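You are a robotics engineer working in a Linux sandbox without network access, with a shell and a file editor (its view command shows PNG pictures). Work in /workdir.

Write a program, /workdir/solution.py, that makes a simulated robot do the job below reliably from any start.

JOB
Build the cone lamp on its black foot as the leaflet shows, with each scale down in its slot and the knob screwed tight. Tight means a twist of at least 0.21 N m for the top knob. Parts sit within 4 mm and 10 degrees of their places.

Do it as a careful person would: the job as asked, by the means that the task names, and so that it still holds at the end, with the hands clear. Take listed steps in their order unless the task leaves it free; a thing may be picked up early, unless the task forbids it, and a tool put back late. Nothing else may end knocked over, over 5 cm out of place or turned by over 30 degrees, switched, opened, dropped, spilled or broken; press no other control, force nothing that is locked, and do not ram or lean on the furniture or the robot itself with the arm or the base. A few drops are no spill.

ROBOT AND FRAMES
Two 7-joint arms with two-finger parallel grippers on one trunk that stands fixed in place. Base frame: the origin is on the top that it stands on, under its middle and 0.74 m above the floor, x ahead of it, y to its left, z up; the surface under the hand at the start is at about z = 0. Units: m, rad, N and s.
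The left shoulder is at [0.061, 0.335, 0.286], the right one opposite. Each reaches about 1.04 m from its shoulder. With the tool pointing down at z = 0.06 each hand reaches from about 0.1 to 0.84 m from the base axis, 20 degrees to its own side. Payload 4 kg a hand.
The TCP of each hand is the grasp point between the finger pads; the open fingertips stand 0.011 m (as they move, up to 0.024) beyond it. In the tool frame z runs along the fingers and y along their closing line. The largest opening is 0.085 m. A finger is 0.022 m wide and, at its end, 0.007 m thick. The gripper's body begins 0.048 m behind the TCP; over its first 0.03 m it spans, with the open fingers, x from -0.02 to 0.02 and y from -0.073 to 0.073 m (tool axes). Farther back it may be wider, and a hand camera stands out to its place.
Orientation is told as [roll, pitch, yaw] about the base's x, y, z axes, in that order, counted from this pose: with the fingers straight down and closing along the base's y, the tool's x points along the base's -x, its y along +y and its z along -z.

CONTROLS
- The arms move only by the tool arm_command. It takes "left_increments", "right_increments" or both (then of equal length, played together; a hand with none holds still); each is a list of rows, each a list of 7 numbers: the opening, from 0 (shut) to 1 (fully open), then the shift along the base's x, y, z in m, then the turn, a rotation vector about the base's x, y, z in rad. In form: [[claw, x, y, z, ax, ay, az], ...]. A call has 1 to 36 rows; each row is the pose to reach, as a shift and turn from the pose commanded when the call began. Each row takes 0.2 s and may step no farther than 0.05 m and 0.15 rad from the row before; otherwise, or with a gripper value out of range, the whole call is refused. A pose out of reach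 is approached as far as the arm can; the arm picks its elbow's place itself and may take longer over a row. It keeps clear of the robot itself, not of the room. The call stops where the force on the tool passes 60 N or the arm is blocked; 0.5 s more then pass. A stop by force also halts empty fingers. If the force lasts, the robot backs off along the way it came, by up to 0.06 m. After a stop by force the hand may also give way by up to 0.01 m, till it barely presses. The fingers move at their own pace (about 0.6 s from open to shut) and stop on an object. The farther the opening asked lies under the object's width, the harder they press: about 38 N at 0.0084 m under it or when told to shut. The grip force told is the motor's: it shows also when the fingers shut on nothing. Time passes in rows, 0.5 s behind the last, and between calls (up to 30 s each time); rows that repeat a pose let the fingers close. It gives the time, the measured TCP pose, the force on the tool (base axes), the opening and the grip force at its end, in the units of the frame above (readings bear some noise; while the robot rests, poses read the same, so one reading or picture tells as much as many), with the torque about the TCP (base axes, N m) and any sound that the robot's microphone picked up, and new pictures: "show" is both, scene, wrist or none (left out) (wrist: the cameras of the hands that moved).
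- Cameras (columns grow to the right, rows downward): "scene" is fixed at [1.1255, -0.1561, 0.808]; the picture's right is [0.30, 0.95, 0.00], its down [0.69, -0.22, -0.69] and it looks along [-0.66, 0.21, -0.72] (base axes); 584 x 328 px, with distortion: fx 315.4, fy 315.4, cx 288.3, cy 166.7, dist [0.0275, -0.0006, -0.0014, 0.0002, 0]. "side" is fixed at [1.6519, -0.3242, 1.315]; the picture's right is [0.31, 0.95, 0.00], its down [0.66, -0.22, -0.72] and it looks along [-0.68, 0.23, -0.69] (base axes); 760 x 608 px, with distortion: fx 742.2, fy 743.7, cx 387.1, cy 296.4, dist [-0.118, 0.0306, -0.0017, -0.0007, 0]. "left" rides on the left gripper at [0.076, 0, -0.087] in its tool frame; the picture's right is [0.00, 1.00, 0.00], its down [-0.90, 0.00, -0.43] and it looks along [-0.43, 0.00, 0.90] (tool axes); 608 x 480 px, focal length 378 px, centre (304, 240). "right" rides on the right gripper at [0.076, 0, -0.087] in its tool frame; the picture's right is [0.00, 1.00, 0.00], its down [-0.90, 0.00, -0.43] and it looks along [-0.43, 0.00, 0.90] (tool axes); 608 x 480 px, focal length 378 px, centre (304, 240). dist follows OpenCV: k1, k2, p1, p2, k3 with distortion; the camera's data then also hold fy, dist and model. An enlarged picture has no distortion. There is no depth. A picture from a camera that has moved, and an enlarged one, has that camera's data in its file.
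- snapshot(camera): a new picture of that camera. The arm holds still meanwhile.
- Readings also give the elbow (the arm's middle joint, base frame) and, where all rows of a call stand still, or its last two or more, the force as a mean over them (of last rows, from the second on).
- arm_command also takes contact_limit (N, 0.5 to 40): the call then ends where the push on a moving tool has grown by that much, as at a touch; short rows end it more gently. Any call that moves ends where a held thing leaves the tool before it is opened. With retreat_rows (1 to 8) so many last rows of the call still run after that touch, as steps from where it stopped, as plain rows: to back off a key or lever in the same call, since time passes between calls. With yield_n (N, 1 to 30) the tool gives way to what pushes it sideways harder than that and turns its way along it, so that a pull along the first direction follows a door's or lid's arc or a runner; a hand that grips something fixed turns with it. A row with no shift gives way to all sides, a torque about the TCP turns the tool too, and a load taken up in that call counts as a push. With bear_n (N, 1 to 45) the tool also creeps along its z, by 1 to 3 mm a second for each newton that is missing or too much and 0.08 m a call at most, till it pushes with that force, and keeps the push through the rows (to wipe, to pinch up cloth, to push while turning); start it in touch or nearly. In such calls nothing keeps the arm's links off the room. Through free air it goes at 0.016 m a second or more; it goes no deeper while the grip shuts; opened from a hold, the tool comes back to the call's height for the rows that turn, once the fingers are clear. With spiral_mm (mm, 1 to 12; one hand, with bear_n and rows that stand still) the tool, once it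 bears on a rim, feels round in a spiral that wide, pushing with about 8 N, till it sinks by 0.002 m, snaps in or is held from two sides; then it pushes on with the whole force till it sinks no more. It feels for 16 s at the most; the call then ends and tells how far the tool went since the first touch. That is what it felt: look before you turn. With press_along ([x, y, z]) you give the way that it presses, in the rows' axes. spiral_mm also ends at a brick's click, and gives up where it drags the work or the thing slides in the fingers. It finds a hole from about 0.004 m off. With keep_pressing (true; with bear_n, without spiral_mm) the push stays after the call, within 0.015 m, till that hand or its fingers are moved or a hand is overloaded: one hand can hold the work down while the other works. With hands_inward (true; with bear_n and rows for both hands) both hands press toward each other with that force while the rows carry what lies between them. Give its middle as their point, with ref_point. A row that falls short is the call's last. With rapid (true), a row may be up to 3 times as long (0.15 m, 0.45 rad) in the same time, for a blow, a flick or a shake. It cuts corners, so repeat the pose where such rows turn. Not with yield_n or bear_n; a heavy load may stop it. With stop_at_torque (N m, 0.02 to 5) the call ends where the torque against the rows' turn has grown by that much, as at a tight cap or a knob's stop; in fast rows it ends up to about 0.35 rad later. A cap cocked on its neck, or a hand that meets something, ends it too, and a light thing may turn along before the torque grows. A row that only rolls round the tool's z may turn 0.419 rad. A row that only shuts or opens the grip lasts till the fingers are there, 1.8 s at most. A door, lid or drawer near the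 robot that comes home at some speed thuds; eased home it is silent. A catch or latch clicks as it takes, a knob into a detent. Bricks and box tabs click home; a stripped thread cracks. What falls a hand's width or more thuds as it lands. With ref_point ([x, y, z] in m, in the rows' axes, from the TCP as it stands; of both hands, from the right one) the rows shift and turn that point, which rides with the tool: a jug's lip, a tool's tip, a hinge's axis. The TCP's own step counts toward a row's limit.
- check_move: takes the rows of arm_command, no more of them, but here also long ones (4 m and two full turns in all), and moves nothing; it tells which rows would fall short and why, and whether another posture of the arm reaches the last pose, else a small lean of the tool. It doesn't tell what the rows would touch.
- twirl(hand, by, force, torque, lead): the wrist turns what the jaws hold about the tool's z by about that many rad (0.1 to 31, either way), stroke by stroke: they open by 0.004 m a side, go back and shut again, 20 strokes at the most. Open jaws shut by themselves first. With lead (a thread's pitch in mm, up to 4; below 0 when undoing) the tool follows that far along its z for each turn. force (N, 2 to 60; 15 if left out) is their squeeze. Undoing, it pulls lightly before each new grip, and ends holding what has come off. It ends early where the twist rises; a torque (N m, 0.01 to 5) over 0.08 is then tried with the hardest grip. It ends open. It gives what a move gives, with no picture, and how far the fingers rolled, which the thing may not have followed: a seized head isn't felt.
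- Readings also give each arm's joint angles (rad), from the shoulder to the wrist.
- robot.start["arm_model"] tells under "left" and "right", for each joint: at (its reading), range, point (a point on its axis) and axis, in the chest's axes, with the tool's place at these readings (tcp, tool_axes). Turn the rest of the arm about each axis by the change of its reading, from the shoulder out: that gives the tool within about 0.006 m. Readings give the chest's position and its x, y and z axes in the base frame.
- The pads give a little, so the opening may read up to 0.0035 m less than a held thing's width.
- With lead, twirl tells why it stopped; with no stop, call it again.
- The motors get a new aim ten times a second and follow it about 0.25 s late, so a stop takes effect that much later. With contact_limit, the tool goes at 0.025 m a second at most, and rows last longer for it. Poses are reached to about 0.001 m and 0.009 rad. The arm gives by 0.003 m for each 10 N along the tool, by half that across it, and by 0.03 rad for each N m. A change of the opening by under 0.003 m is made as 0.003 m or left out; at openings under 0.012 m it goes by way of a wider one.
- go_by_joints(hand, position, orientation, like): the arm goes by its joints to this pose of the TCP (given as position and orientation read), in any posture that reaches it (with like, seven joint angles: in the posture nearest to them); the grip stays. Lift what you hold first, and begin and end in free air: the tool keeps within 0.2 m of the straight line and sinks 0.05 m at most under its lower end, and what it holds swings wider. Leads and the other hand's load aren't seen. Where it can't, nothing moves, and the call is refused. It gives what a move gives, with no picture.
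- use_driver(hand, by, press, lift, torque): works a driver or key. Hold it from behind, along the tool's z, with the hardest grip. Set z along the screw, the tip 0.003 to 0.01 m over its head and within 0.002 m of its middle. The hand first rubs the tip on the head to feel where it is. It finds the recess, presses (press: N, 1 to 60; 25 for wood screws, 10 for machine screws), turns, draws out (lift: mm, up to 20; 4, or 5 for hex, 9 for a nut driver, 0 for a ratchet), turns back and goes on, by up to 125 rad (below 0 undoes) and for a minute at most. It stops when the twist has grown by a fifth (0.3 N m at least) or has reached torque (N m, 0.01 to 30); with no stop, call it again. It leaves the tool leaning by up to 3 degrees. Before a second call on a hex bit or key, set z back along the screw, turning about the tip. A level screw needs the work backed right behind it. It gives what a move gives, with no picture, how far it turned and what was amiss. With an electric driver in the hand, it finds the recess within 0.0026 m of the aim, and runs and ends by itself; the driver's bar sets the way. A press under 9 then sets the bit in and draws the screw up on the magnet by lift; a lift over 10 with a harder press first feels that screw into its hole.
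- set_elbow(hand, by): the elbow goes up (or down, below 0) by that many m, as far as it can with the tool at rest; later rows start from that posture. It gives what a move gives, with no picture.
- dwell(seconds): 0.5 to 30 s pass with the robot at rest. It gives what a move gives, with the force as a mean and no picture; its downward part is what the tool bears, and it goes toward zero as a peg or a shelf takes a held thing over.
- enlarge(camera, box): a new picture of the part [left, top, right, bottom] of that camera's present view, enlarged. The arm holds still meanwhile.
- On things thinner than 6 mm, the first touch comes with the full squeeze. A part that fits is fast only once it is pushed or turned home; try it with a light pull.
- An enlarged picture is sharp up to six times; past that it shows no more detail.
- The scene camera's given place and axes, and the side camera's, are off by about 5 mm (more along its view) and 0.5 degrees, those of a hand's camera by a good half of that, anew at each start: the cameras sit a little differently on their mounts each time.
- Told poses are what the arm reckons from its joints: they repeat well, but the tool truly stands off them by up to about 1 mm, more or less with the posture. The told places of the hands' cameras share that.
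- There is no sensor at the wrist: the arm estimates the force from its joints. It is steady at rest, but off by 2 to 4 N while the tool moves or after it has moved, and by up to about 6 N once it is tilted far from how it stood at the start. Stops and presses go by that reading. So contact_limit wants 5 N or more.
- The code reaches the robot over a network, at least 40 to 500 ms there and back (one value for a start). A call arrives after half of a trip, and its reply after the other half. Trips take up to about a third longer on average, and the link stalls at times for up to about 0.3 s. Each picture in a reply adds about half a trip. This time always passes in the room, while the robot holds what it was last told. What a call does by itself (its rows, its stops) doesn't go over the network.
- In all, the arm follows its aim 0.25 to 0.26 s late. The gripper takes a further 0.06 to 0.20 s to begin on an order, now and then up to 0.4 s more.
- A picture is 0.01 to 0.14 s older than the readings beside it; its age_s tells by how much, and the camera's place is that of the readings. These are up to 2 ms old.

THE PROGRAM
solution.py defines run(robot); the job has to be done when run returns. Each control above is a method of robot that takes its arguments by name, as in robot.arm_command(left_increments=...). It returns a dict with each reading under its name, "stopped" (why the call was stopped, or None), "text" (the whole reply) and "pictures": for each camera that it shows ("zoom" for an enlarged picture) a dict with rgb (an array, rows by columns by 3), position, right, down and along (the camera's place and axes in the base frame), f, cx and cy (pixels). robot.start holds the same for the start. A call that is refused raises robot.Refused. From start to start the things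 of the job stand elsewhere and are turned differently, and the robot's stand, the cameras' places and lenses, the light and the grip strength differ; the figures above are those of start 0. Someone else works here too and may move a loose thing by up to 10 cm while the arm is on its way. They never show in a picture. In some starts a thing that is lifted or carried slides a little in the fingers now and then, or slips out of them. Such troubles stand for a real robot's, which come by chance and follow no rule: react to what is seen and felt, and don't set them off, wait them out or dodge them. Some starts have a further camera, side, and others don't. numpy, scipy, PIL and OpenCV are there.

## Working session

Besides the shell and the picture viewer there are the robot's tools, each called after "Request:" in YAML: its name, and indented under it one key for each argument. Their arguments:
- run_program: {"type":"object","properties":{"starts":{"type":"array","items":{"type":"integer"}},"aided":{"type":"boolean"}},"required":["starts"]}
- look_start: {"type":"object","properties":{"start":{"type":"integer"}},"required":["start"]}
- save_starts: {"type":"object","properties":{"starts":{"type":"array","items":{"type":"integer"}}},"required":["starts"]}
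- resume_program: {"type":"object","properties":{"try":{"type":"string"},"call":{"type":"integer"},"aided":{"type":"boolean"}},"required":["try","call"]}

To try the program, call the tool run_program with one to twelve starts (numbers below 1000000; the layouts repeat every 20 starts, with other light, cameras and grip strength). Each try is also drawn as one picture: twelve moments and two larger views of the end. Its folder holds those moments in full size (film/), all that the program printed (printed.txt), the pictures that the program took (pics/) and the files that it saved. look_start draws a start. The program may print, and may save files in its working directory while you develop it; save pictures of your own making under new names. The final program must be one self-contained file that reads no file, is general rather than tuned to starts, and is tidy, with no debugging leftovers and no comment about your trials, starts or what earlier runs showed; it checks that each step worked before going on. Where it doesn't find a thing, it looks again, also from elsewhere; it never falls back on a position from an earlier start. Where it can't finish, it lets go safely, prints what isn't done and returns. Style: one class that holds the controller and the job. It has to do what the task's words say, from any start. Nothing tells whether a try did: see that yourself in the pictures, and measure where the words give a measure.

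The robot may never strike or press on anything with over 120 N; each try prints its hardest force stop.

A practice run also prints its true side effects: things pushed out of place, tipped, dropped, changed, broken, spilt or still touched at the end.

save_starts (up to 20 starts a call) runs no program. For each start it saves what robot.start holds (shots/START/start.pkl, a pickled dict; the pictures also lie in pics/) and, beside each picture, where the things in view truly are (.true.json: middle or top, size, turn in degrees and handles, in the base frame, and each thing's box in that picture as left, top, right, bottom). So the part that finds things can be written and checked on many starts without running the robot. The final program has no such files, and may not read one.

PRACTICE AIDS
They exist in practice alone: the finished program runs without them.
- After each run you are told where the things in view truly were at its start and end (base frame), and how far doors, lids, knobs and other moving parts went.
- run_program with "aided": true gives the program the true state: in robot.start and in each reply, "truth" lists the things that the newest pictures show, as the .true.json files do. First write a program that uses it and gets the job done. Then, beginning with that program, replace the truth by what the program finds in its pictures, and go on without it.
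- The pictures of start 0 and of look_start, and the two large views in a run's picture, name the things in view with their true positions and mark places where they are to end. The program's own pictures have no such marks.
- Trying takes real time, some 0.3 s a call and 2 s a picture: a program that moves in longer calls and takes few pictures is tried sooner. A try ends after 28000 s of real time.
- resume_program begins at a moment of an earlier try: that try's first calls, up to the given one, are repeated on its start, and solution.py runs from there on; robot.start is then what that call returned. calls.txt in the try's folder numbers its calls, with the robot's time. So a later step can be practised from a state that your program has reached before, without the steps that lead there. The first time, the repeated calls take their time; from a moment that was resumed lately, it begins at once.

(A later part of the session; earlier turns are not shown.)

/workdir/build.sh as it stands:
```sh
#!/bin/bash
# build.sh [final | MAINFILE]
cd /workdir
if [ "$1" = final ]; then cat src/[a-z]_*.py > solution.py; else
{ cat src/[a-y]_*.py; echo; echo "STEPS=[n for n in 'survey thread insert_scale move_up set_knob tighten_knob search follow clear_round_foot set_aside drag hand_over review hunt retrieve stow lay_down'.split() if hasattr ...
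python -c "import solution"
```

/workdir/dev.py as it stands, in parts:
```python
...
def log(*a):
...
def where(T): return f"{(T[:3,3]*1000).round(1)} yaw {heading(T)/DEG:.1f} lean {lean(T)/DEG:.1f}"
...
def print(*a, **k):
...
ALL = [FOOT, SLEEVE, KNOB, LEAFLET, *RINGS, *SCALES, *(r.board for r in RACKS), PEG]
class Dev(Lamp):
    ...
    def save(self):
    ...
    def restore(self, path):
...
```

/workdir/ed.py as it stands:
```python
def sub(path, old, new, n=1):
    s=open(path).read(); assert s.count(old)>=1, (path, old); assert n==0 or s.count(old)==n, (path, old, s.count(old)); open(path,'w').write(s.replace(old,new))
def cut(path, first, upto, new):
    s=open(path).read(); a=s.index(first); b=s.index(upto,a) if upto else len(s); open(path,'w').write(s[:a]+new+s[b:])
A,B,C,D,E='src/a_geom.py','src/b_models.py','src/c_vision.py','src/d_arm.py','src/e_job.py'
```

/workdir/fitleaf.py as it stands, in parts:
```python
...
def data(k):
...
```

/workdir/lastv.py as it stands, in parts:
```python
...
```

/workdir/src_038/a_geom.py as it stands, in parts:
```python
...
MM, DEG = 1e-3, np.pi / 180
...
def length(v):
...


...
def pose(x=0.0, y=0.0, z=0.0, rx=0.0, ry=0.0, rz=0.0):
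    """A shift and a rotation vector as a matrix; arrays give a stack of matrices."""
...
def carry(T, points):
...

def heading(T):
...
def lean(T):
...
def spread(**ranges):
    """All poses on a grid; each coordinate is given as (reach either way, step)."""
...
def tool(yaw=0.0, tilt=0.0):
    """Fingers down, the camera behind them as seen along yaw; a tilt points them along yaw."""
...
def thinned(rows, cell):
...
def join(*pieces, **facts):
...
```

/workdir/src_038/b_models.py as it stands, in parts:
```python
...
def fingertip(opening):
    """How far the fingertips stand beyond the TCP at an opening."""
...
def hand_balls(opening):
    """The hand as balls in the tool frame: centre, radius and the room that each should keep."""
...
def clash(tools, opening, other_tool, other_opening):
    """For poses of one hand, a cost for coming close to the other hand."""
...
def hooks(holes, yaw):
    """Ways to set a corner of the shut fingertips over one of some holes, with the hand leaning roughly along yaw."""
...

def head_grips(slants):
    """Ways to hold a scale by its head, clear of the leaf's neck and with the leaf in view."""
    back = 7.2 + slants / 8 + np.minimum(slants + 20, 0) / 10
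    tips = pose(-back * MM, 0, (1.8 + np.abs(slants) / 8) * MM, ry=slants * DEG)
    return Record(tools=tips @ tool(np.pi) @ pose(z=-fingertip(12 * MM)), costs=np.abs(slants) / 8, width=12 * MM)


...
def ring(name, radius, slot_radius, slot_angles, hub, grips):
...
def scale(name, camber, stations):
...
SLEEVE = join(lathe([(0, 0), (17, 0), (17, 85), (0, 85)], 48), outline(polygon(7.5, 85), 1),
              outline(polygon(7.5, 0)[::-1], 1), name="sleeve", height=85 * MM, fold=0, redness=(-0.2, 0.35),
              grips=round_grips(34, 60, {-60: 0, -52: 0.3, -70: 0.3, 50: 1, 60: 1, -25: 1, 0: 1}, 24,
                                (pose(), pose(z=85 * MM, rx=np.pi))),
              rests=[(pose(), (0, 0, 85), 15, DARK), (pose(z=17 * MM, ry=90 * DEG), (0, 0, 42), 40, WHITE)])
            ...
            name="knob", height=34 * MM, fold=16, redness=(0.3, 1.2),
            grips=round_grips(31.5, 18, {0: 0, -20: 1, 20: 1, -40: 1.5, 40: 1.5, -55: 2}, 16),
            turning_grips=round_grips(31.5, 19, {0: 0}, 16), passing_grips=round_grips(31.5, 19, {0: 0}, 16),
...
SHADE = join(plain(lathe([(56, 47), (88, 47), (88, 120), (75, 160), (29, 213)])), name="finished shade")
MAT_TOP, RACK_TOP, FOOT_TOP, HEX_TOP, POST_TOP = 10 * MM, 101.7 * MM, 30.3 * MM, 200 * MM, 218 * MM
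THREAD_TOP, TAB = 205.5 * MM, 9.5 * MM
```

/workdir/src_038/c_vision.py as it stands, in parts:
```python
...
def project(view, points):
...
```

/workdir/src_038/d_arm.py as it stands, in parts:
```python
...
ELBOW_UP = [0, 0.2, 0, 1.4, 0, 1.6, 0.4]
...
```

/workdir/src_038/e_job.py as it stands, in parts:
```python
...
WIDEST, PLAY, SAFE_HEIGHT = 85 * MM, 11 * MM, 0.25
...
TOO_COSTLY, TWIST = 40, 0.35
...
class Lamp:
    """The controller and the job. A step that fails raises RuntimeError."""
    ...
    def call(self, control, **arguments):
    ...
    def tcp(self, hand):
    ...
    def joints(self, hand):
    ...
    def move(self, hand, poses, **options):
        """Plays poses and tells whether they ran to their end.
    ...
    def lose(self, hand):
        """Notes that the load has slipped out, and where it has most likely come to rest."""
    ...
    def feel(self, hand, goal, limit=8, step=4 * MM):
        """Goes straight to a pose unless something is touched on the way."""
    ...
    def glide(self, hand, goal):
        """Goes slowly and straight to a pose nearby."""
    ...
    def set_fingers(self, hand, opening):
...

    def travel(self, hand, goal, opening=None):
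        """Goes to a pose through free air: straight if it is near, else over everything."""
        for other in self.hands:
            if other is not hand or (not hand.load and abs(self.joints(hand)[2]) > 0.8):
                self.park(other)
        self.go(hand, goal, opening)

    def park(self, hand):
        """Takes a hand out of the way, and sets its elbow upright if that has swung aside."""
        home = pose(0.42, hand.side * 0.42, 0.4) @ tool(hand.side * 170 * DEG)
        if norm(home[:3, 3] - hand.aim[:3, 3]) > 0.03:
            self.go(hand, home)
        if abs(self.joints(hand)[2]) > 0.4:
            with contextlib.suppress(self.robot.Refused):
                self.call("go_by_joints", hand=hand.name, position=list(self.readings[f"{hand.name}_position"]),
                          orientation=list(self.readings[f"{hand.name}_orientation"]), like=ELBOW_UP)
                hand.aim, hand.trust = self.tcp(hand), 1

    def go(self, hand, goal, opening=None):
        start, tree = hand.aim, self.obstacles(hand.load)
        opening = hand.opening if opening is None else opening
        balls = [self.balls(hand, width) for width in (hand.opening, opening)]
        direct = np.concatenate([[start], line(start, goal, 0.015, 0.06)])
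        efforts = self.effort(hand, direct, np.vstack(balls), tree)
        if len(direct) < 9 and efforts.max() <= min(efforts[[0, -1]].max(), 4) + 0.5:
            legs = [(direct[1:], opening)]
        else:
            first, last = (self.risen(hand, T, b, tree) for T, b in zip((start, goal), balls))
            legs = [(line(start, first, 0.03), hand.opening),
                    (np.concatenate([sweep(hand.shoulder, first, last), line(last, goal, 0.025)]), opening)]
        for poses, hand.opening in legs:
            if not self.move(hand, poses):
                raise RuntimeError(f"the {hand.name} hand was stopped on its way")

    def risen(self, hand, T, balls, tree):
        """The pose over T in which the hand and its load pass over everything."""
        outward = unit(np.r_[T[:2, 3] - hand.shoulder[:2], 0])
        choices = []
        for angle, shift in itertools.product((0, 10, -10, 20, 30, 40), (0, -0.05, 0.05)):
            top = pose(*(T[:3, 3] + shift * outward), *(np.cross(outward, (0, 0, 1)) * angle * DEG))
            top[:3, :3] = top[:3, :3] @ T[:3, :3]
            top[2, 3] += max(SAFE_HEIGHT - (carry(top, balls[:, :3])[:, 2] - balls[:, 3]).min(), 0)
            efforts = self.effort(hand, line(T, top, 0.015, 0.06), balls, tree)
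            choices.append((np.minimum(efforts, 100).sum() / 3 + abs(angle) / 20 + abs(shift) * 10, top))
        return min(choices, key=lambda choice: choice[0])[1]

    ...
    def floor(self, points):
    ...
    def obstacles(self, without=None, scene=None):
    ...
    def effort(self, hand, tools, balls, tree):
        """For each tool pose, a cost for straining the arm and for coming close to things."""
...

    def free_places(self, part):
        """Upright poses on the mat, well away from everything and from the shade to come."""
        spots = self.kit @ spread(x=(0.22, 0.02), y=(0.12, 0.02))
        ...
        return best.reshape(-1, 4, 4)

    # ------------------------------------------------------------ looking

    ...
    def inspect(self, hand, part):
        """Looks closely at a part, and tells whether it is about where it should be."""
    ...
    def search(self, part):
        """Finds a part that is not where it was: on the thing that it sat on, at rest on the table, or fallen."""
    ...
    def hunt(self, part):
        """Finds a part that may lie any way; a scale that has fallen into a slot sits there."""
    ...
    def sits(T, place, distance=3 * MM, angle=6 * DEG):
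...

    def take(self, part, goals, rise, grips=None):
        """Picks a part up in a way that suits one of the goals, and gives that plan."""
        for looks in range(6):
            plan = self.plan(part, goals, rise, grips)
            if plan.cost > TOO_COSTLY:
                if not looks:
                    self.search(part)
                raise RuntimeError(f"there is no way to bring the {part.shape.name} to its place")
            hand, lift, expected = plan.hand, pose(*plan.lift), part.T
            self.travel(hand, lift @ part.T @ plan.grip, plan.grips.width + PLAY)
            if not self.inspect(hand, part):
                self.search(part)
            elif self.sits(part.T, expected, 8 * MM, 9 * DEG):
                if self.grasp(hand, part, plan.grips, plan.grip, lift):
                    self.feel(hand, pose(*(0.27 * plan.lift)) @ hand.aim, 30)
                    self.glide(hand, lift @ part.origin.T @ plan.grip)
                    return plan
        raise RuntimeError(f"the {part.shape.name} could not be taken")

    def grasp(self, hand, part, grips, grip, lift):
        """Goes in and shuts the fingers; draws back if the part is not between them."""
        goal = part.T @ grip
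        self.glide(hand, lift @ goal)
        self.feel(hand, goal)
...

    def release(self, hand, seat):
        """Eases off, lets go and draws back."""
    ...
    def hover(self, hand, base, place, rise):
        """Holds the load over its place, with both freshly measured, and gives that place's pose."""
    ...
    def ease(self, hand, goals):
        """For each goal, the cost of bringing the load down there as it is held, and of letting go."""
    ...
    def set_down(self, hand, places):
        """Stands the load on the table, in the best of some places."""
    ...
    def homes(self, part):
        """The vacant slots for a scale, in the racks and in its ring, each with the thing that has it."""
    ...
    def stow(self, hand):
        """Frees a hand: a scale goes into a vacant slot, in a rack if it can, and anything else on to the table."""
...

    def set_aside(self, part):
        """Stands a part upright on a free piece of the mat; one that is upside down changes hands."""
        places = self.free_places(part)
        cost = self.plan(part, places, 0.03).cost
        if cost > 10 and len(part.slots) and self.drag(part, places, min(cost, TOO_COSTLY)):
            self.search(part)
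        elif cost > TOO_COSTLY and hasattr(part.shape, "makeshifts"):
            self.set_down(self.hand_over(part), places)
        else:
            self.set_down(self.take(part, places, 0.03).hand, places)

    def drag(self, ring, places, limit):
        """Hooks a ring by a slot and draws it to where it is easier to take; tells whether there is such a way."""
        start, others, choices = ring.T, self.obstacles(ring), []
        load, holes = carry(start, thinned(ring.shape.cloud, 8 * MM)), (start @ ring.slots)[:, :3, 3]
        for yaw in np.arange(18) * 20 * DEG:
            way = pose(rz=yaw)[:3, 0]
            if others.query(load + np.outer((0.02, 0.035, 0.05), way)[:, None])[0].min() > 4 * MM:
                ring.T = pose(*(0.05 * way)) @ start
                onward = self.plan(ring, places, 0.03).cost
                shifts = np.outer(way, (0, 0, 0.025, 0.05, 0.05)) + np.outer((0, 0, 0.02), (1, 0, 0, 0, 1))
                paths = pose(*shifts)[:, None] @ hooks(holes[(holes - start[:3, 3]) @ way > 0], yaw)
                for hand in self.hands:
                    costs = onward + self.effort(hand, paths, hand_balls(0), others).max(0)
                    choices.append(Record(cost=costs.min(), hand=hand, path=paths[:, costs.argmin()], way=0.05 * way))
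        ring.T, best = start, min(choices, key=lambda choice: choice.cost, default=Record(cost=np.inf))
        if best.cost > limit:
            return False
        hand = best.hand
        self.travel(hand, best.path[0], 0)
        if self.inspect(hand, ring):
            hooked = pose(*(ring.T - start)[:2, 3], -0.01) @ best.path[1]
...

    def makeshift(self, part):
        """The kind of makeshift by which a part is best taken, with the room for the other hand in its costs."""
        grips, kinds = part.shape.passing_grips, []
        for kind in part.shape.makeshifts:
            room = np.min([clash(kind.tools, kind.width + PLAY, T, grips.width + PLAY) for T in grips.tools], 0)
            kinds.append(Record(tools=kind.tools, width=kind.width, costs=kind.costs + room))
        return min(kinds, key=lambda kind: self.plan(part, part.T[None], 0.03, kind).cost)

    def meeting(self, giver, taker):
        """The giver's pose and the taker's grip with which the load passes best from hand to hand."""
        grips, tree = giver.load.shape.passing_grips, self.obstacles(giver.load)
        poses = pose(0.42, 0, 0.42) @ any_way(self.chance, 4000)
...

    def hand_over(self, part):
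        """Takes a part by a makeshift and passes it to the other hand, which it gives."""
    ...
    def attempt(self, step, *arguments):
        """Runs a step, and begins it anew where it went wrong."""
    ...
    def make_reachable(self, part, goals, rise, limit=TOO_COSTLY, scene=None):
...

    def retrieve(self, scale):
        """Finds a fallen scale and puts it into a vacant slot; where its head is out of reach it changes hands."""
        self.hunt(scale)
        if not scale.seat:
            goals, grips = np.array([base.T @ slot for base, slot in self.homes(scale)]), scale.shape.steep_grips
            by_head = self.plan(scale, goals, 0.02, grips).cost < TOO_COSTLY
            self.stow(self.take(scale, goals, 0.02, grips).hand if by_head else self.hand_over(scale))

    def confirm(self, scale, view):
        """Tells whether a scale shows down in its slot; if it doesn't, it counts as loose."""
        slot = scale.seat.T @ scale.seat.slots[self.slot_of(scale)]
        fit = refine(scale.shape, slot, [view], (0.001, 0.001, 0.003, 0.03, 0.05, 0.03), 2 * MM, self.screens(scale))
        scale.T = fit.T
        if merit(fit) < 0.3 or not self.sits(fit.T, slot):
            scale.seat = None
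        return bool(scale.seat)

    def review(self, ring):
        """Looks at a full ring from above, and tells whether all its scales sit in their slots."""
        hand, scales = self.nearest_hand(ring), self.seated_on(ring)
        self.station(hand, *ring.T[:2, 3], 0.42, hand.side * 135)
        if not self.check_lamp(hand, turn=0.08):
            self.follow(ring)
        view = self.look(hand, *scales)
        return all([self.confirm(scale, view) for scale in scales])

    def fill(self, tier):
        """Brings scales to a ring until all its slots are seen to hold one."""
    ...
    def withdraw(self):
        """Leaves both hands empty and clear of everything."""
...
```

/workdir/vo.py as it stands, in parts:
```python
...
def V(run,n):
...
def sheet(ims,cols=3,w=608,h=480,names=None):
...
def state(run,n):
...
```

```bash
cd /workdir && cat > e40.py <<'EOF'
from ed import *
cut(E,'    def travel(self','    def go(self','''    def travel(self, hand, goal, opening=None):
        """Goes to a pose through free air, once the other hand is out of the way."""
        for other in self.hands:
            if other is not hand or abs(self.joints(hand)[2]) > (1.2 if hand.load else 0.8):
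                self.park(other)
        self.go(hand, goal, opening)

    def park(self, hand):
        """Takes a hand out of the way; an arm whose elbow has swung aside goes there by its joints."""
        position, yaw = [0.42, hand.side * 0.42, 0.4], hand.side * 170 * DEG
        if norm(position - hand.aim[:3, 3]) > 0.03 and abs(self.joints(hand)[2]) < 0.8:
            self.go(hand, pose(*position) @ tool(yaw))
        if abs(self.joints(hand)[2]) > 0.4:
            balls, tree = self.balls(hand, hand.opening), self.obstacles(hand.load)
            self.move(hand, self.risen(hand, hand.aim, balls, tree, 0.36)[None])
            with contextlib.suppress(self.robot.Refused):
                self.call("go_by_joints", hand=hand.name, position=position, orientation=[0, 0, yaw], like=ELBOW_UP)
                hand.aim, hand.trust = self.tcp(hand), 1
            if norm(position - hand.aim[:3, 3]) > 0.03:
                self.go(hand, pose(*position) @ tool(yaw))

''')
sub(E,'''    def go(self, hand, goal, opening=None):
''','''    def go(self, hand, goal, opening=None):
        """Goes to a pose: straight if it is near, else over everything."""
''')
sub(E,'def risen(self, hand, T, balls, tree):','def risen(self, hand, T, balls, tree, height=SAFE_HEIGHT):')
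sub(E,'max(SAFE_HEIGHT - (carry','max(height - (carry')
cut(E,'    def free_places(self','    # ------------------------------------------------------------ looking','''    def crowd(self, part):
        """All but a part as seen from above, with the shade to come."""
        return cKDTree(self.obstacles(part, [*self.things, Record(shape=SHADE, T=self.foot.T)]).data[::3, :2])

    def free_places(self, part):
        """Upright poses on the mat, well away from everything."""
        spots = self.kit @ spread(x=(0.22, 0.02), y=(0.12, 0.02))
        far = np.min([length(spots[:, :2, 3] - hand.shoulder[:2]) for hand in self.hands], 0)
        worth = np.minimum(self.crowd(part).query(spots[:, :2, 3])[0], 0.12) - 0.5 * np.maximum(far - 0.58, 0)
        best = spots[np.argsort(-worth)[:3], None] @ pose(z=MAT_TOP, rz=np.arange(12) * 30 * DEG)
        return best.reshape(-1, 4, 4)

    def drags(self, part):
        """Ways to slide a part over the mat toward open space, hooked by a slot or pushed with the shut fingertips."""
        others, everything, crowd, balls = self.obstacles(part), self.obstacles(), self.crowd(part), hand_balls(0)
        load = carry(part.T, thinned(part.shape.cloud, 8 * MM))
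        middle, holes = load.mean(0), carry(part.T, part.slots.reshape(-1, 4, 4)[:, :3, 3])
        for yaw, hand, hooked in itertools.product(np.arange(24) * 15 * DEG, self.hands, {False, len(holes) > 0}):
            ways = np.outer(np.arange(13) * 0.02, pose(rz=yaw)[:3, 0])
            scraping = others.query(load + ways[1:, None], distance_upper_bound=0.01)[0].min(1) < 4 * MM
            barred = np.r_[False, scraping] | (self.floor(middle + ways) * self.floor(middle + ways + ways[2]) == 0)
            tools = hooks(holes[(holes - middle) @ ways[1] > 0], yaw) if hooked else pushers(load, yaw)
            entries = pose(z=0.02) @ tools if hooked else tools @ pose(z=-0.05)
            entering = self.effort(hand, np.linspace(tools, entries, 3), balls, others if hooked else everything).max(0)
            entering += (not hooked) * (1 + 2 * np.abs(np.sin(2 * (heading(tools) - yaw))))
            fit = np.argsort(entering)[:20]
            sliding, leaving = (self.effort(hand, pose(*ways.T)[:, None] @ T[fit], balls, others) for T in (tools, entries))
            efforts = np.maximum.accumulate(np.maximum(sliding, entering[fit]) + 100 * barred[:, None])
            costs = np.maximum(efforts, leaving) + (200 * np.maximum(0.09 - crowd.query((middle + ways)[:, :2])[0], 0)
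                                                    + 20 * length(ways) + 100 * (length(ways) < 0.03))[:, None]
            far, k = np.unravel_index(costs.argmin(), costs.shape)
            yield Record(cost=costs.min(), hand=hand, hooked=hooked, entry=entries[fit[k]], tool=tools[fit[k]], way=ways[far])

''')
cut(E,'    def set_aside(self','    def makeshift(self','''    def set_aside(self, part):
        """Stands a part upright on a free piece of the mat; one that is upside down changes hands."""
        places = self.free_places(part)
        cost = self.plan(part, places, 0.03).cost
        if cost > TOO_COSTLY and self.makeshift(part):
            self.set_down(self.hand_over(part), places)
        elif cost > 10 and self.drag(part, min(cost + 5, TOO_COSTLY)):
            self.search(part)
        else:
            self.set_down(self.take(part, places, 0.03).hand, places)

    def drag(self, part, limit=TOO_COSTLY):
        """Slides a part to where it is easier to take, and tells whether there is such a way."""
        best, before = min(self.drags(part), key=lambda choice: choice.cost), part.T
        if best.cost > limit:
            return False
        hand = best.hand
        self.travel(hand, best.entry, 0)
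        if best.hooked and not self.inspect(hand, part):
            return True
        entry, start = pose(*(part.T - before)[:2, 3]) @ (best.entry, best.tool)
        self.glide(hand, entry)
        if self.feel(hand, pose(z=-0.01 * best.hooked) @ start, 7, 2 * MM) != best.hooked:
            start = pose(z=-1.5 * MM * best.hooked) @ hand.aim
            self.glide(hand, start)
            self.feel(hand, pose(*best.way) @ start, 12)
            entry, part.T = pose(*(hand.aim - start)[:2, 3]) @ (entry, part.T)
        self.glide(hand, entry)
        return True

''')
cut(E,'    def makeshift(self','    def meeting(self','''    def makeshift(self, part):
        """The kind of makeshift by which a part is best taken, if any, with room for the other hand in its costs."""
        plans = [Record(cost=TOO_COSTLY, grips=None)]
        for kind in getattr(part.shape, "makeshifts", []):
            grips = part.shape.passing_grips
            room = np.min([clash(kind.tools, kind.width + PLAY, T, grips.width + PLAY) for T in grips.tools], 0)
            kind = Record(tools=kind.tools, width=kind.width, costs=kind.costs + room)
            plans.append(self.plan(part, part.T[None], 0.03, kind))
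        return min(plans, key=lambda plan: plan.cost).grips

''')
cut(E,'    def take(self','    def grasp(self','''    def take(self, part, goals, rise, grips=None):
        """Picks a part up in a way that suits one of the goals, and gives that plan."""
        plan = self.seize(part, goals, rise, grips)
        self.feel(plan.hand, pose(*(0.27 * plan.lift)) @ plan.hand.aim, 30)
        self.glide(plan.hand, pose(*plan.lift) @ part.origin.T @ plan.grip)
        return plan

    def seize(self, part, goals, rise, grips):
        for looks in range(6):
            plan = self.plan(part, goals, rise, grips)
            if plan.cost > TOO_COSTLY:
                if not looks:
                    self.search(part)
                raise RuntimeError(f"there is no way to bring the {part.shape.name} to its place")
            hand, lift, expected = plan.hand, pose(*plan.lift), part.T
            self.travel(hand, lift @ part.T @ plan.grip, plan.grips.width + PLAY)
            if not self.inspect(hand, part):
                self.search(part)
            elif self.sits(part.T, expected, 8 * MM, 9 * DEG) and self.grasp(hand, part, plan.grips, plan.grip, lift):
                return plan
        raise RuntimeError(f"the {part.shape.name} could not be taken")

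''')
cut(E,'    def retrieve(self','    def confirm(self','''    def retrieve(self, scale):
        """Finds a fallen scale and puts it into a vacant slot; where its head is out of reach it changes hands."""
        self.hunt(scale)
        if scale.seat:
            return
        for base, slot in self.homes(scale):
            if base.seat and self.sits(scale.T, base.T @ slot, 8.5 * MM, 25 * DEG):
                return self.straighten(scale, base, slot)
        goals, grips = np.array([base.T @ slot for base, slot in self.homes(scale)]), scale.shape.steep_grips
        if self.plan(scale, goals, 0.02, grips).cost < TOO_COSTLY:
            self.stow(self.take(scale, goals, 0.02, grips).hand)
        elif self.makeshift(scale):
            self.stow(self.hand_over(scale))
        elif not self.drag(scale):
            raise RuntimeError(f"there is no way to take the fallen {scale.shape.name}")

    def straighten(self, scale, ring, slot):
        """Pushes a scale home that stands cocked in a slot; a pull would take the ring along."""
        goal = ring.T @ slot
        hand = self.seize(scale, goal[None], 0.02, scale.shape.steep_grips).hand
        for height in (scale.T[2, 3] - goal[2, 3], -2.5 * MM):
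            self.feel(hand, pose(z=height) @ goal @ inv(hand.hold), 9, 1.5 * MM)
        self.release(hand, ring)

''')
sub(B,'''def head_grips(''','''def pushers(points, yaw):
    """Ways to set the shut fingertips just over the mat, behind a thing that is to be pushed along yaw."""
    middle, tilts = pose(*points.mean(0)[:2], MAT_TOP, rz=yaw), np.array([0, -25, 25, -45, 45, -62]) * DEG
    x, y, _ = carry(inv(middle), points).T
    tips = pose(x[np.abs(y) < 0.012].min() - np.array([[0.017], [0.032]]), 0, (3 + 11 * np.abs(np.sin(tilts))) * MM)
    leans = tool(np.arange(12)[:, None, None] * 30 * DEG, tilts)
    return (middle @ tips @ leans @ pose(z=-fingertip(0))).reshape(-1, 4, 4)


def head_grips(''')
sub(B,'40: 1.5, -55: 2}, 16)','40: 1.5, -55: 2, -70: 2.5}, 48)')
EOF
python e40.py && ./build.sh && cat > t27.py <<'EOF'
from vo import *
import time, multiprocessing as mp
which=sys.argv[1]
run,n={'knob':('040_start119',544),'ring':('040_start119',None),'sleeve':('040_start119',None),'medium':('040_start119',None)}[which]
import re
L=open('runs/040_start119/log.txt').read()
if n is None: n=int(re.search(r'thread '+{'ring':'small ring','sleeve':'sleeve','medium':'medium ring'}[which]+r' #(\d+)',L)[1])
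def job(xy):
    d=state(run,n); part={'knob':d.knob,'ring':d.rings[2],'sleeve':d.sleeve,'medium':d.rings[1]}[which]
    rng=np.random.default_rng(abs(hash(xy))%10000)
    rest=part.shape.rests[rng.choice([0,1,2,2,2]) if which=='knob' else -1][0]
    T=pose(z=MAT_TOP,rz=rng.uniform(0,7))@rest; c=carry(T,part.shape.cloud).mean(0)
    part.T=d.kit@pose(xy[0]-c[0],xy[1]-c[1])@T
    if d.obstacles(part).query(carry(part.T,part.shape.cloud))[0].min()<2*MM or norm((part.T-d.foot.T)[:2,3])<.05: return '#'
    goals=d.foot.T@pose(z=POST_TOP,rz=np.arange(12)*30*DEG)
    if which=='sleeve': goals=np.concatenate([goals,goals@pose(z=SLEEVE.height,rx=np.pi)])
    for k in range(4):
        if d.plan(part,goals,.01).cost<TOO_COSTLY or d.plan(part,d.free_places(part),.03).cost<TOO_COSTLY or d.makeshift(part): return '.123'[k]
        b=min(d.drags(part),key=lambda c:c.cost)
        if b.cost>TOO_COSTLY: return 'X' if k==0 else 'x'
        part.T=pose(*b.way)@part.T
    return '4'
if __name__=='__main__':
    xs=np.arange(-.39,.40,.03); ys=np.arange(.15,-.16,-.03); t=time.time()
    with mp.Pool(os.cpu_count()) as p: r=p.map(job,[(x,y) for y in ys for x in xs],1)
    print(which,round(time.time()-t)); print('\n'.join(' '.join(r[i*len(xs):(i+1)*len(xs)]) for i in range(len(ys))))
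EOF
nproc; timeout 570 python t27.py knob
```

```text
2
knob 338
. . 1 1 . . . . . . . . . . . . . . . . . . . . 4 1 .
. . # 1 . 1 # # . . # # . . . . . . . . . . . 1 # X .
. . # 4 . . # # 2 . . . . . . . . . . . . . . 1 # 4 .
4 1 # 1 4 1 # # . . 1 . . 1 . . . . . . . . . . # 4 .
. x # X 4 4 # # . . 1 . . # . 1 . . . . . . . # # 3 .
x . # # 4 . # # 3 1 2 # # # # 1 1 . . 1 . . . # # . .
x x # # . . # # 2 1 4 # # # # # 2 . . . . . . 1 # 1 .
x x # X . . # # 4 . X # # # # # 1 . . . . . . # # . .
1 x # X . 4 # # 4 1 X X # # # 1 . . . . . . . # # . .
x X # X . . # # 4 . 1 . X X x . 1 . . . . . . 1 # . .
. X X X . . X 3 . . 4 . 1 . 4 . 1 . 1 . . . . 1 . . .
```

```bash
cd /workdir
cat > inj.py <<'EOF'
def inject(d, rng):
    """d.doom=part: it is let fall after a random number of rows of its next carry"""
    plain_move=d.move; d.doom=None; d.rows=0
    def move(hand,poses,**k):
        if hand.load is not None and hand.load is d.doom and not k and hand.aim[2,3]>.05:
            if len(poses)>=d.rows:
                d.doom=None; plain_move(hand,poses[:max(d.rows,1)])
                part=hand.load; log('DROP',part.shape.name,where(part.T),'kit',carry(inv(d.kit),part.T[None,:3,3])*1000); hand.load=None
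                hand.opening=hand.grips.width+0.012; plain_move(hand,np.array([hand.aim]*4)); hand.load=part; d.lose(hand)
            d.rows-=len(poses)
        return plain_move(hand,poses,**k)
    d.__dict__['move']=move
def _save(self):
    class P(pickle.Pickler):
        def persistent_id(s, o): return next((i for i, x in enumerate(ALL) if o is x), None)
    with open(f'state{self.calls}.pkl', 'wb') as f: P(f).dump({k: v for k, v in self.__dict__.items() if k not in ('robot', 'readings', 'cpu', 'move', 'grasp')})
Dev.save=_save
def _drags(self,part):
    r=list(Lamp.drags(self,part)); b=min(r,key=lambda c:c.cost); self.save()
    log(f'   drags {part.shape.name} kit {carry(inv(self.kit),part.T[None,:3,3])*1000} cost {b.cost:.1f} {b.hand.name} hooked {b.hooked} way {b.way@self.kit[:3,:3]*1000} lean {180-lean(b.tool)/DEG:.0f}'); return r
Dev.drags=_drags
def quiet():
    global print
    print=lambda *a,**k: builtins.print(*a,**k) if 'file' in k else log('  SAY',*a)
def rounds(d,rng,part,height,count):
    def again():
        places=pose(z=height, rz=np.arange(30,390,60) * DEG); rise=POST_TOP+.014-height
        d.make_reachable(part, d.foot.T@places, rise)
        plan=d.take(part, d.foot.T@places, rise)
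        if d.armed: d.armed=False; d.doom=part; d.rows=int(rng.integers(3,30)); d.hover(plan.hand,d.foot,places[plan.index],rise); d.rows=0; d.glide(plan.hand,plan.hand.aim)
        home=pose(*d.kit[:2,3])@pose(rz=heading(d.kit))@pose(rng.uniform(-.08,.14),.13,MAT_TOP)@pose(rz=np.arange(12)*30*DEG)
        d.set_down(plan.hand,home if d.ease(plan.hand,home).min()<3 and d.crowd(part).query(home[0,:2,3])[0]>.036 else d.free_places(part))
    for k in range(count):
        log('ROUND',part.shape.name,k); d.armed=True; d.attempt(again); log('RECOVERED')
EOF
cat inj.py > x9.py; cat >> x9.py <<'EOF'
def MAIN(d):
    quiet(); d.restore('/workdir/runs/040_start119/state540.pkl')
    for h in d.hands: h.aim,h.trust=d.tcp(h),1
    L,R=d.hands; L.opening=WIDEST
    d.set_fingers(R,0.023); d.feel(R,pose(z=15*MM)@R.aim,15); d.glide(R,pose(z=.035)@R.aim)
    rng=np.random.default_rng(1); inject(d,rng)
    try:
        d.fill(2); rounds(d,rng,d.knob,THREAD_TOP,5); d.attempt(d.set_knob); d.attempt(d.tighten_knob)
    except RuntimeError as e: log('GIVEUP',e); builtins.print('giveup',e)
    d.withdraw()
EOF
./build.sh x9.py
```

```text
(no output)
```

Request:
resume_program:
  try: "038_start119"
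  call: 527

```text
start 119: the program ran to its end; ended at 2616 s after 528 calls; force stops 0; side effects: none; picture: runs/042_start119/film.png
truly, at the start (base frame, m): light sleeve middle [0.346, -0.073, 0.052], turned -142.0 degrees; large lamp ring middle [0.651, -0.064, 0.029], turned 135.0 degrees; large veneer scale middle [0.743, -0.135, 0.069], turned 135.0 degrees; large veneer scale middle [0.673, -0.206, 0.069], turned 135.0 degrees; large veneer scale middle [0.602, -0.277, 0.069], turned 135.0 degrees; large veneer scale middle [0.791, -0.183, 0.069], turned -45.0 degrees; large veneer scale middle [0.72, -0.253, 0.069], turned -45.0 degrees; large veneer scale middle [0.65, -0.324, 0.069], turned -45.0 degrees; medium lamp ring middle [0.487, -0.177, 0.027], turned 110.0 degrees; medium veneer scale middle [0.28, 0.328, 0.078], turned 135.0 degrees; medium veneer scale middle [0.209, 0.258, 0.078], turned 135.0 degrees; medium veneer scale middle [0.138, 0.187, 0.078], turned 135.0 degrees; medium veneer scale middle [0.335, 0.273, 0.078], turned -45.0 degrees; medium veneer scale middle [0.265, 0.202, 0.078], turned -45.0 degrees; medium veneer scale middle [0.194, 0.131, 0.078], turned -45.0 degrees; small lamp ring middle [0.553, 0.151, 0.014], turned -74.0 degrees
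truly, at the end (base frame, m): light sleeve middle [0.438, -0.027, 0.072], turned -170.0 degrees; large lamp ring middle [0.438, -0.028, 0.134], turned -163.0 degrees; large veneer scale middle [0.499, -0.01, 0.092], turned 17.0 degrees; large veneer scale middle [0.453, 0.034, 0.092], turned 77.0 degrees; large veneer scale middle [0.424, -0.09, 0.092], turned -103.0 degrees; large veneer scale middle [0.484, -0.072, 0.092], turned -44.0 degrees; medium lamp ring middle [0.438, -0.028, 0.172], turned 16.0 degrees; medium veneer scale middle [0.397, -0.07, 0.141], turned -135.0 degrees; medium veneer scale middle [0.479, 0.014, 0.141], turned 46.0 degrees; medium veneer scale middle [0.454, -0.085, 0.141], turned -75.0 degrees; medium veneer scale middle [0.495, -0.043, 0.141], turned -14.0 degrees; medium veneer scale middle [0.422, 0.029, 0.141], turned 106.0 degrees; small lamp ring middle [0.438, -0.028, 0.194], turned 16.0 degrees; small veneer scale middle [0.406, 0.003, 0.186], turned 136.0 degrees; small veneer scale middle [0.427, -0.072, 0.186], turned -104.0 degrees; small veneer scale middle [0.481, -0.016, 0.186], turned 15.0 degrees
giveup there is no way to bring the knob to its place
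```

```bash
cd /workdir && sed -n '1,/^ROUND/p' runs/042_start119/log.txt | cut -c1-150; grep -E '^(ROUND|DROP|RECOV|GIVE|   drags|  SAY|hand_over|lay_down|end)|go_by' runs/042_start119/log.txt | cut -c1-170
```

```text
    feel #542 True off [-0.2 -0.5  0.8] F [ 0.2 -0.7  0.4] M [-0.4 -1.   0.1]
review small ring #543 t=1024 cpu=0
    locate small ring v83 [-0.2 -0.1 -0.1 -0.   0.1 -0.4] share 0.76 n 202
    refine small scale v84 [-0.  -0.2 -0.6 -0.1 -0.8  0. ] share 0.68 n 110
    refine small scale v84 [ 1.   0.8  2.4  0.3  4.4 -0.1] share 0.30 n 119
    refine small scale v84 [ 0.1  0.  -0.8 -0.  -0.9 -0.2] share 0.78 n 122
insert_scale small ring #547 t=1029 cpu=0
retrieve small scale #547 t=1029 cpu=0
hunt small scale #547 t=1029 cpu=0
    tumbled small scale v88 [459. -23. 205.] [14. 10. -3.] weight 0.48 share 0.64 n 438
    detect small scale v88 [0. 0. 0.] yaw 0.0 lean 0.0 share 0.00 n 0
    locate small scale v89 [ 0.6  0.2 -0.6 -0.1 -0.5  0.2] share 0.73 n 106
    feel #575 True off [ 0.   0.3 -0.3] F [ 1.3 -1.2  2.8] M [ 1.2 -0.6  0.6]
    grip True w 12.0 f 21.9 F [ 1.4 -1.2  2.9]
    feel #577 True off [-0.  -0.   0.2] F [ 2.3 -0.4  0.7] M [0.3 0.5 0.4]
    feel #578 True off [0.3 0.4 1.6] F [ 1.2 -1.2  4.9] M [1.4 0.8 0.5]
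    feel #579 True off [0.3 0.4 0.1] F [ 1.3 -0.8  2.1] M [1.3 0.7 0.4]
    feel #581 True off [ 0.2 -0.   0.5] F [ 0.2 -1.   0.4] M [ 0.4 -1.9 -0.6]
review small ring #582 t=1108 cpu=11
    locate small ring v90 [ 0.   0.   0.2 -0.1  0.   0.9] share 0.79 n 209
    refine small scale v91 [ 0.  -0.1 -0.9 -0.3 -0.8  0.2] share 0.69 n 117
    refine small scale v91 [-0.  -0.  -0.7 -0.1 -0.7 -0.9] share 0.80 n 123
    refine small scale v91 [-0.   0.  -0.8 -0.  -0.8  0. ] share 0.76 n 122
ROUND knob 0
ROUND knob 0
DROP knob [367.8  51.2 250. ] yaw 14.2 lean 0.4 kit [[-106.   -33.7  250. ]]
  SAY Trying again: the knob slipped out of the fingers.
   drags knob kit [[-106.   -33.7   10.1]] cost 14.2 left hooked False way [ -0.1 -60.    0. ] lean 62
   drags knob kit [[-100.7  -17.8   16.9]] cost 19.4 left hooked False way [-15.6 -57.9   0. ] lean 45
   drags knob kit [[  83.6 -173.6    2.1]] cost 107.3 right hooked False way [99.1 98.9  0. ] lean 62
  SAY Trying again: there is no way to bring the knob to its place.
   drags knob kit [[ 131.7 -174.3    1.4]] cost 106.6 right hooked False way [50.1 86.5  0. ] lean 45
  SAY Trying again: there is no way to bring the knob to its place.
   drags knob kit [[ 124.8 -173.6    2.5]] cost 106.1 right hooked False way [50.1 86.5  0. ] lean 45
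  SAY Trying again: there is no way to bring the knob to its place.
   drags knob kit [[ 132.2 -174.4    1.1]] cost 106.3 right hooked False way [50.1 86.5  0. ] lean 45
  SAY Trying again: there is no way to bring the knob to its place.
   drags knob kit [[ 150.3 -174.8    0.1]] cost 105.5 right hooked False way [26.  96.6  0. ] lean 62
  SAY Trying again: there is no way to bring the knob to its place.
   drags knob kit [[ 122.  -173.4    3.8]] cost 106.1 right hooked False way [50.1 86.5  0. ] lean 45
  SAY Trying again: there is no way to bring the knob to its place.
   drags knob kit [[ 149.5 -175.1    0.1]] cost 105.6 right hooked False way [26.  96.6  0. ] lean 62
GIVEUP there is no way to bring the knob to its place
end #1068 t=2616 cpu=612
```

```bash
cd /workdir && sed -n '/^DROP/,$p' runs/042_start119/log.txt | cut -c1-130 | grep -v '^   plan' | head -34; python lastv.py 042_start119 92 93 94 95 96 104
```

```text
DROP knob [367.8  51.2 250. ] yaw 14.2 lean 0.4 kit [[-106.   -33.7  250. ]]
      #599 arm_command  ['heard: thud']
  SAY Trying again: the knob slipped out of the fingers.
set_aside knob #599 t=1144 cpu=14
drag knob #599 t=1144 cpu=15
   drags knob kit [[-106.   -33.7   10.1]] cost 14.2 left hooked False way [ -0.1 -60.    0. ] lean 62
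      #605 arm_command stopped in row 3 (left hand): touch []
    feel #605 False off [31.7 29.  22. ] F [ 2.7 -6.1 -2.8] M [ 2.6  6.  -7. ]
search knob #606 t=1164 cpu=17
    detect knob v93 [382.9  58.9   9.9] yaw -61.7 lean 69.5 share 0.71 n 63
hunt knob #610 t=1172 cpu=18
    tumbled knob v97 [403.  41.  19.] [-99.  -2.  72.] weight 0.29 share 0.40 n 371
    detect knob v97 [274.7 139.8  55.7] yaw -44.2 lean 72.1 share 0.41 n 174
    tumbled knob v97 [383.  59.  17.] [ 94. -67.   5.] weight 0.37 share 0.50 n 428
    detect knob v97 [274.7 139.8  55.7] yaw -44.2 lean 72.1 share 0.41 n 174
    tumbled knob v100 [ 403. -176.    9.] [-36. -10.  57.] weight 0.36 share 0.46 n 493
    detect knob v100 [329.  105.8  19.6] yaw 125.6 lean 72.4 share 0.30 n 201
    tumbled knob v104 [ 403. -182.    2.] [ 37. -58.   8.] weight 0.36 share 0.48 n 454
    detect knob v104 [337.1 116.9   9.1] yaw 130.4 lean 62.7 share 0.35 n 275
set_aside knob #659 t=1304 cpu=75
drag knob #659 t=1304 cpu=76
   drags knob kit [[-100.7  -17.8   16.9]] cost 19.4 left hooked False way [-15.6 -57.9   0. ] lean 45
    feel #666 True off [ 0.4  0.1 -0.2] F [ 1.2 -4.2  0.4] M [ 4.4  5.  -4.5]
      #668 arm_command stopped in row 13 (left hand): touch []
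    feel #668 False off [20.  12.  -0.4] F [ 1.4 -2.2 -1. ] M [ 4.2  4.2 -2.7]
search knob #669 t=1356 cpu=79
    detect knob v105 [156.1 149.5   5.5] yaw 1.9 lean 5.0 share 0.47 n 77
hunt knob #673 t=1364 cpu=79
    tumbled knob v109 [379.  59.  17.] [ 16. -60.  53.] weight 0.36 share 0.47 n 457
    detect knob v109 [385.5  23.7  11.1] yaw 123.7 lean 68.0 share 0.43 n 407
    tumbled knob v109 [379.  59.  17.] [ 65. -72.   8.] weight 0.35 share 0.46 n 446
    detect knob v109 [385.5  23.7  11.1] yaw 123.7 lean 68.0 share 0.43 n 407
    tumbled knob v112 [ 383. -155.   14.] [-12. -43.  50.] weight 0.37 share 0.49 n 502
    detect knob v112 [385.9  24.1  11.6] yaw 115.7 lean 68.9 share 0.39 n 553
```

View /workdir/v/a.png

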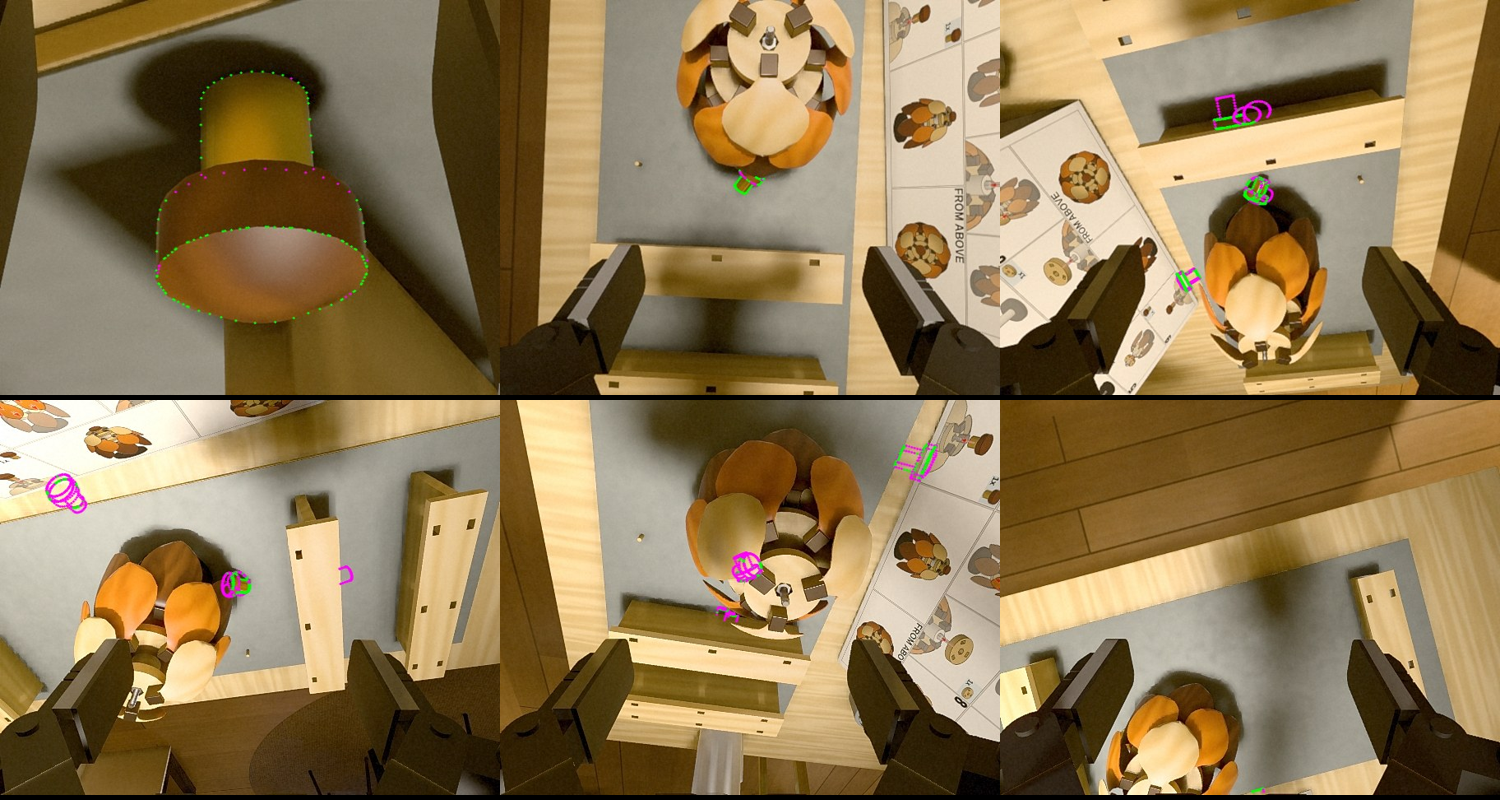

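```bash
cd /workdir
cat > t28.py <<'EOF'
from vo import *
ims=[];ns=[94,95,97,106,107,109]
for n in ns:
    v=V('042_start119',n); u=project(v,np.array([[.383,.045,.02]]))[0].astype(int)
    im=(255*(v.rgb/255.)**.55).astype(np.uint8); im=np.pad(im,((80,80),(80,80),(0,0)))[u[1]+20:u[1]+140,u[0]+5:u[0]+155]; ims.append(cv2.resize(im,None,fx=3,fy=3,interpolation=cv2.INTER_CUBIC))
sheet(ims,3,375,300,ns)
EOF
python t28.py
```

```text
(no output)
```

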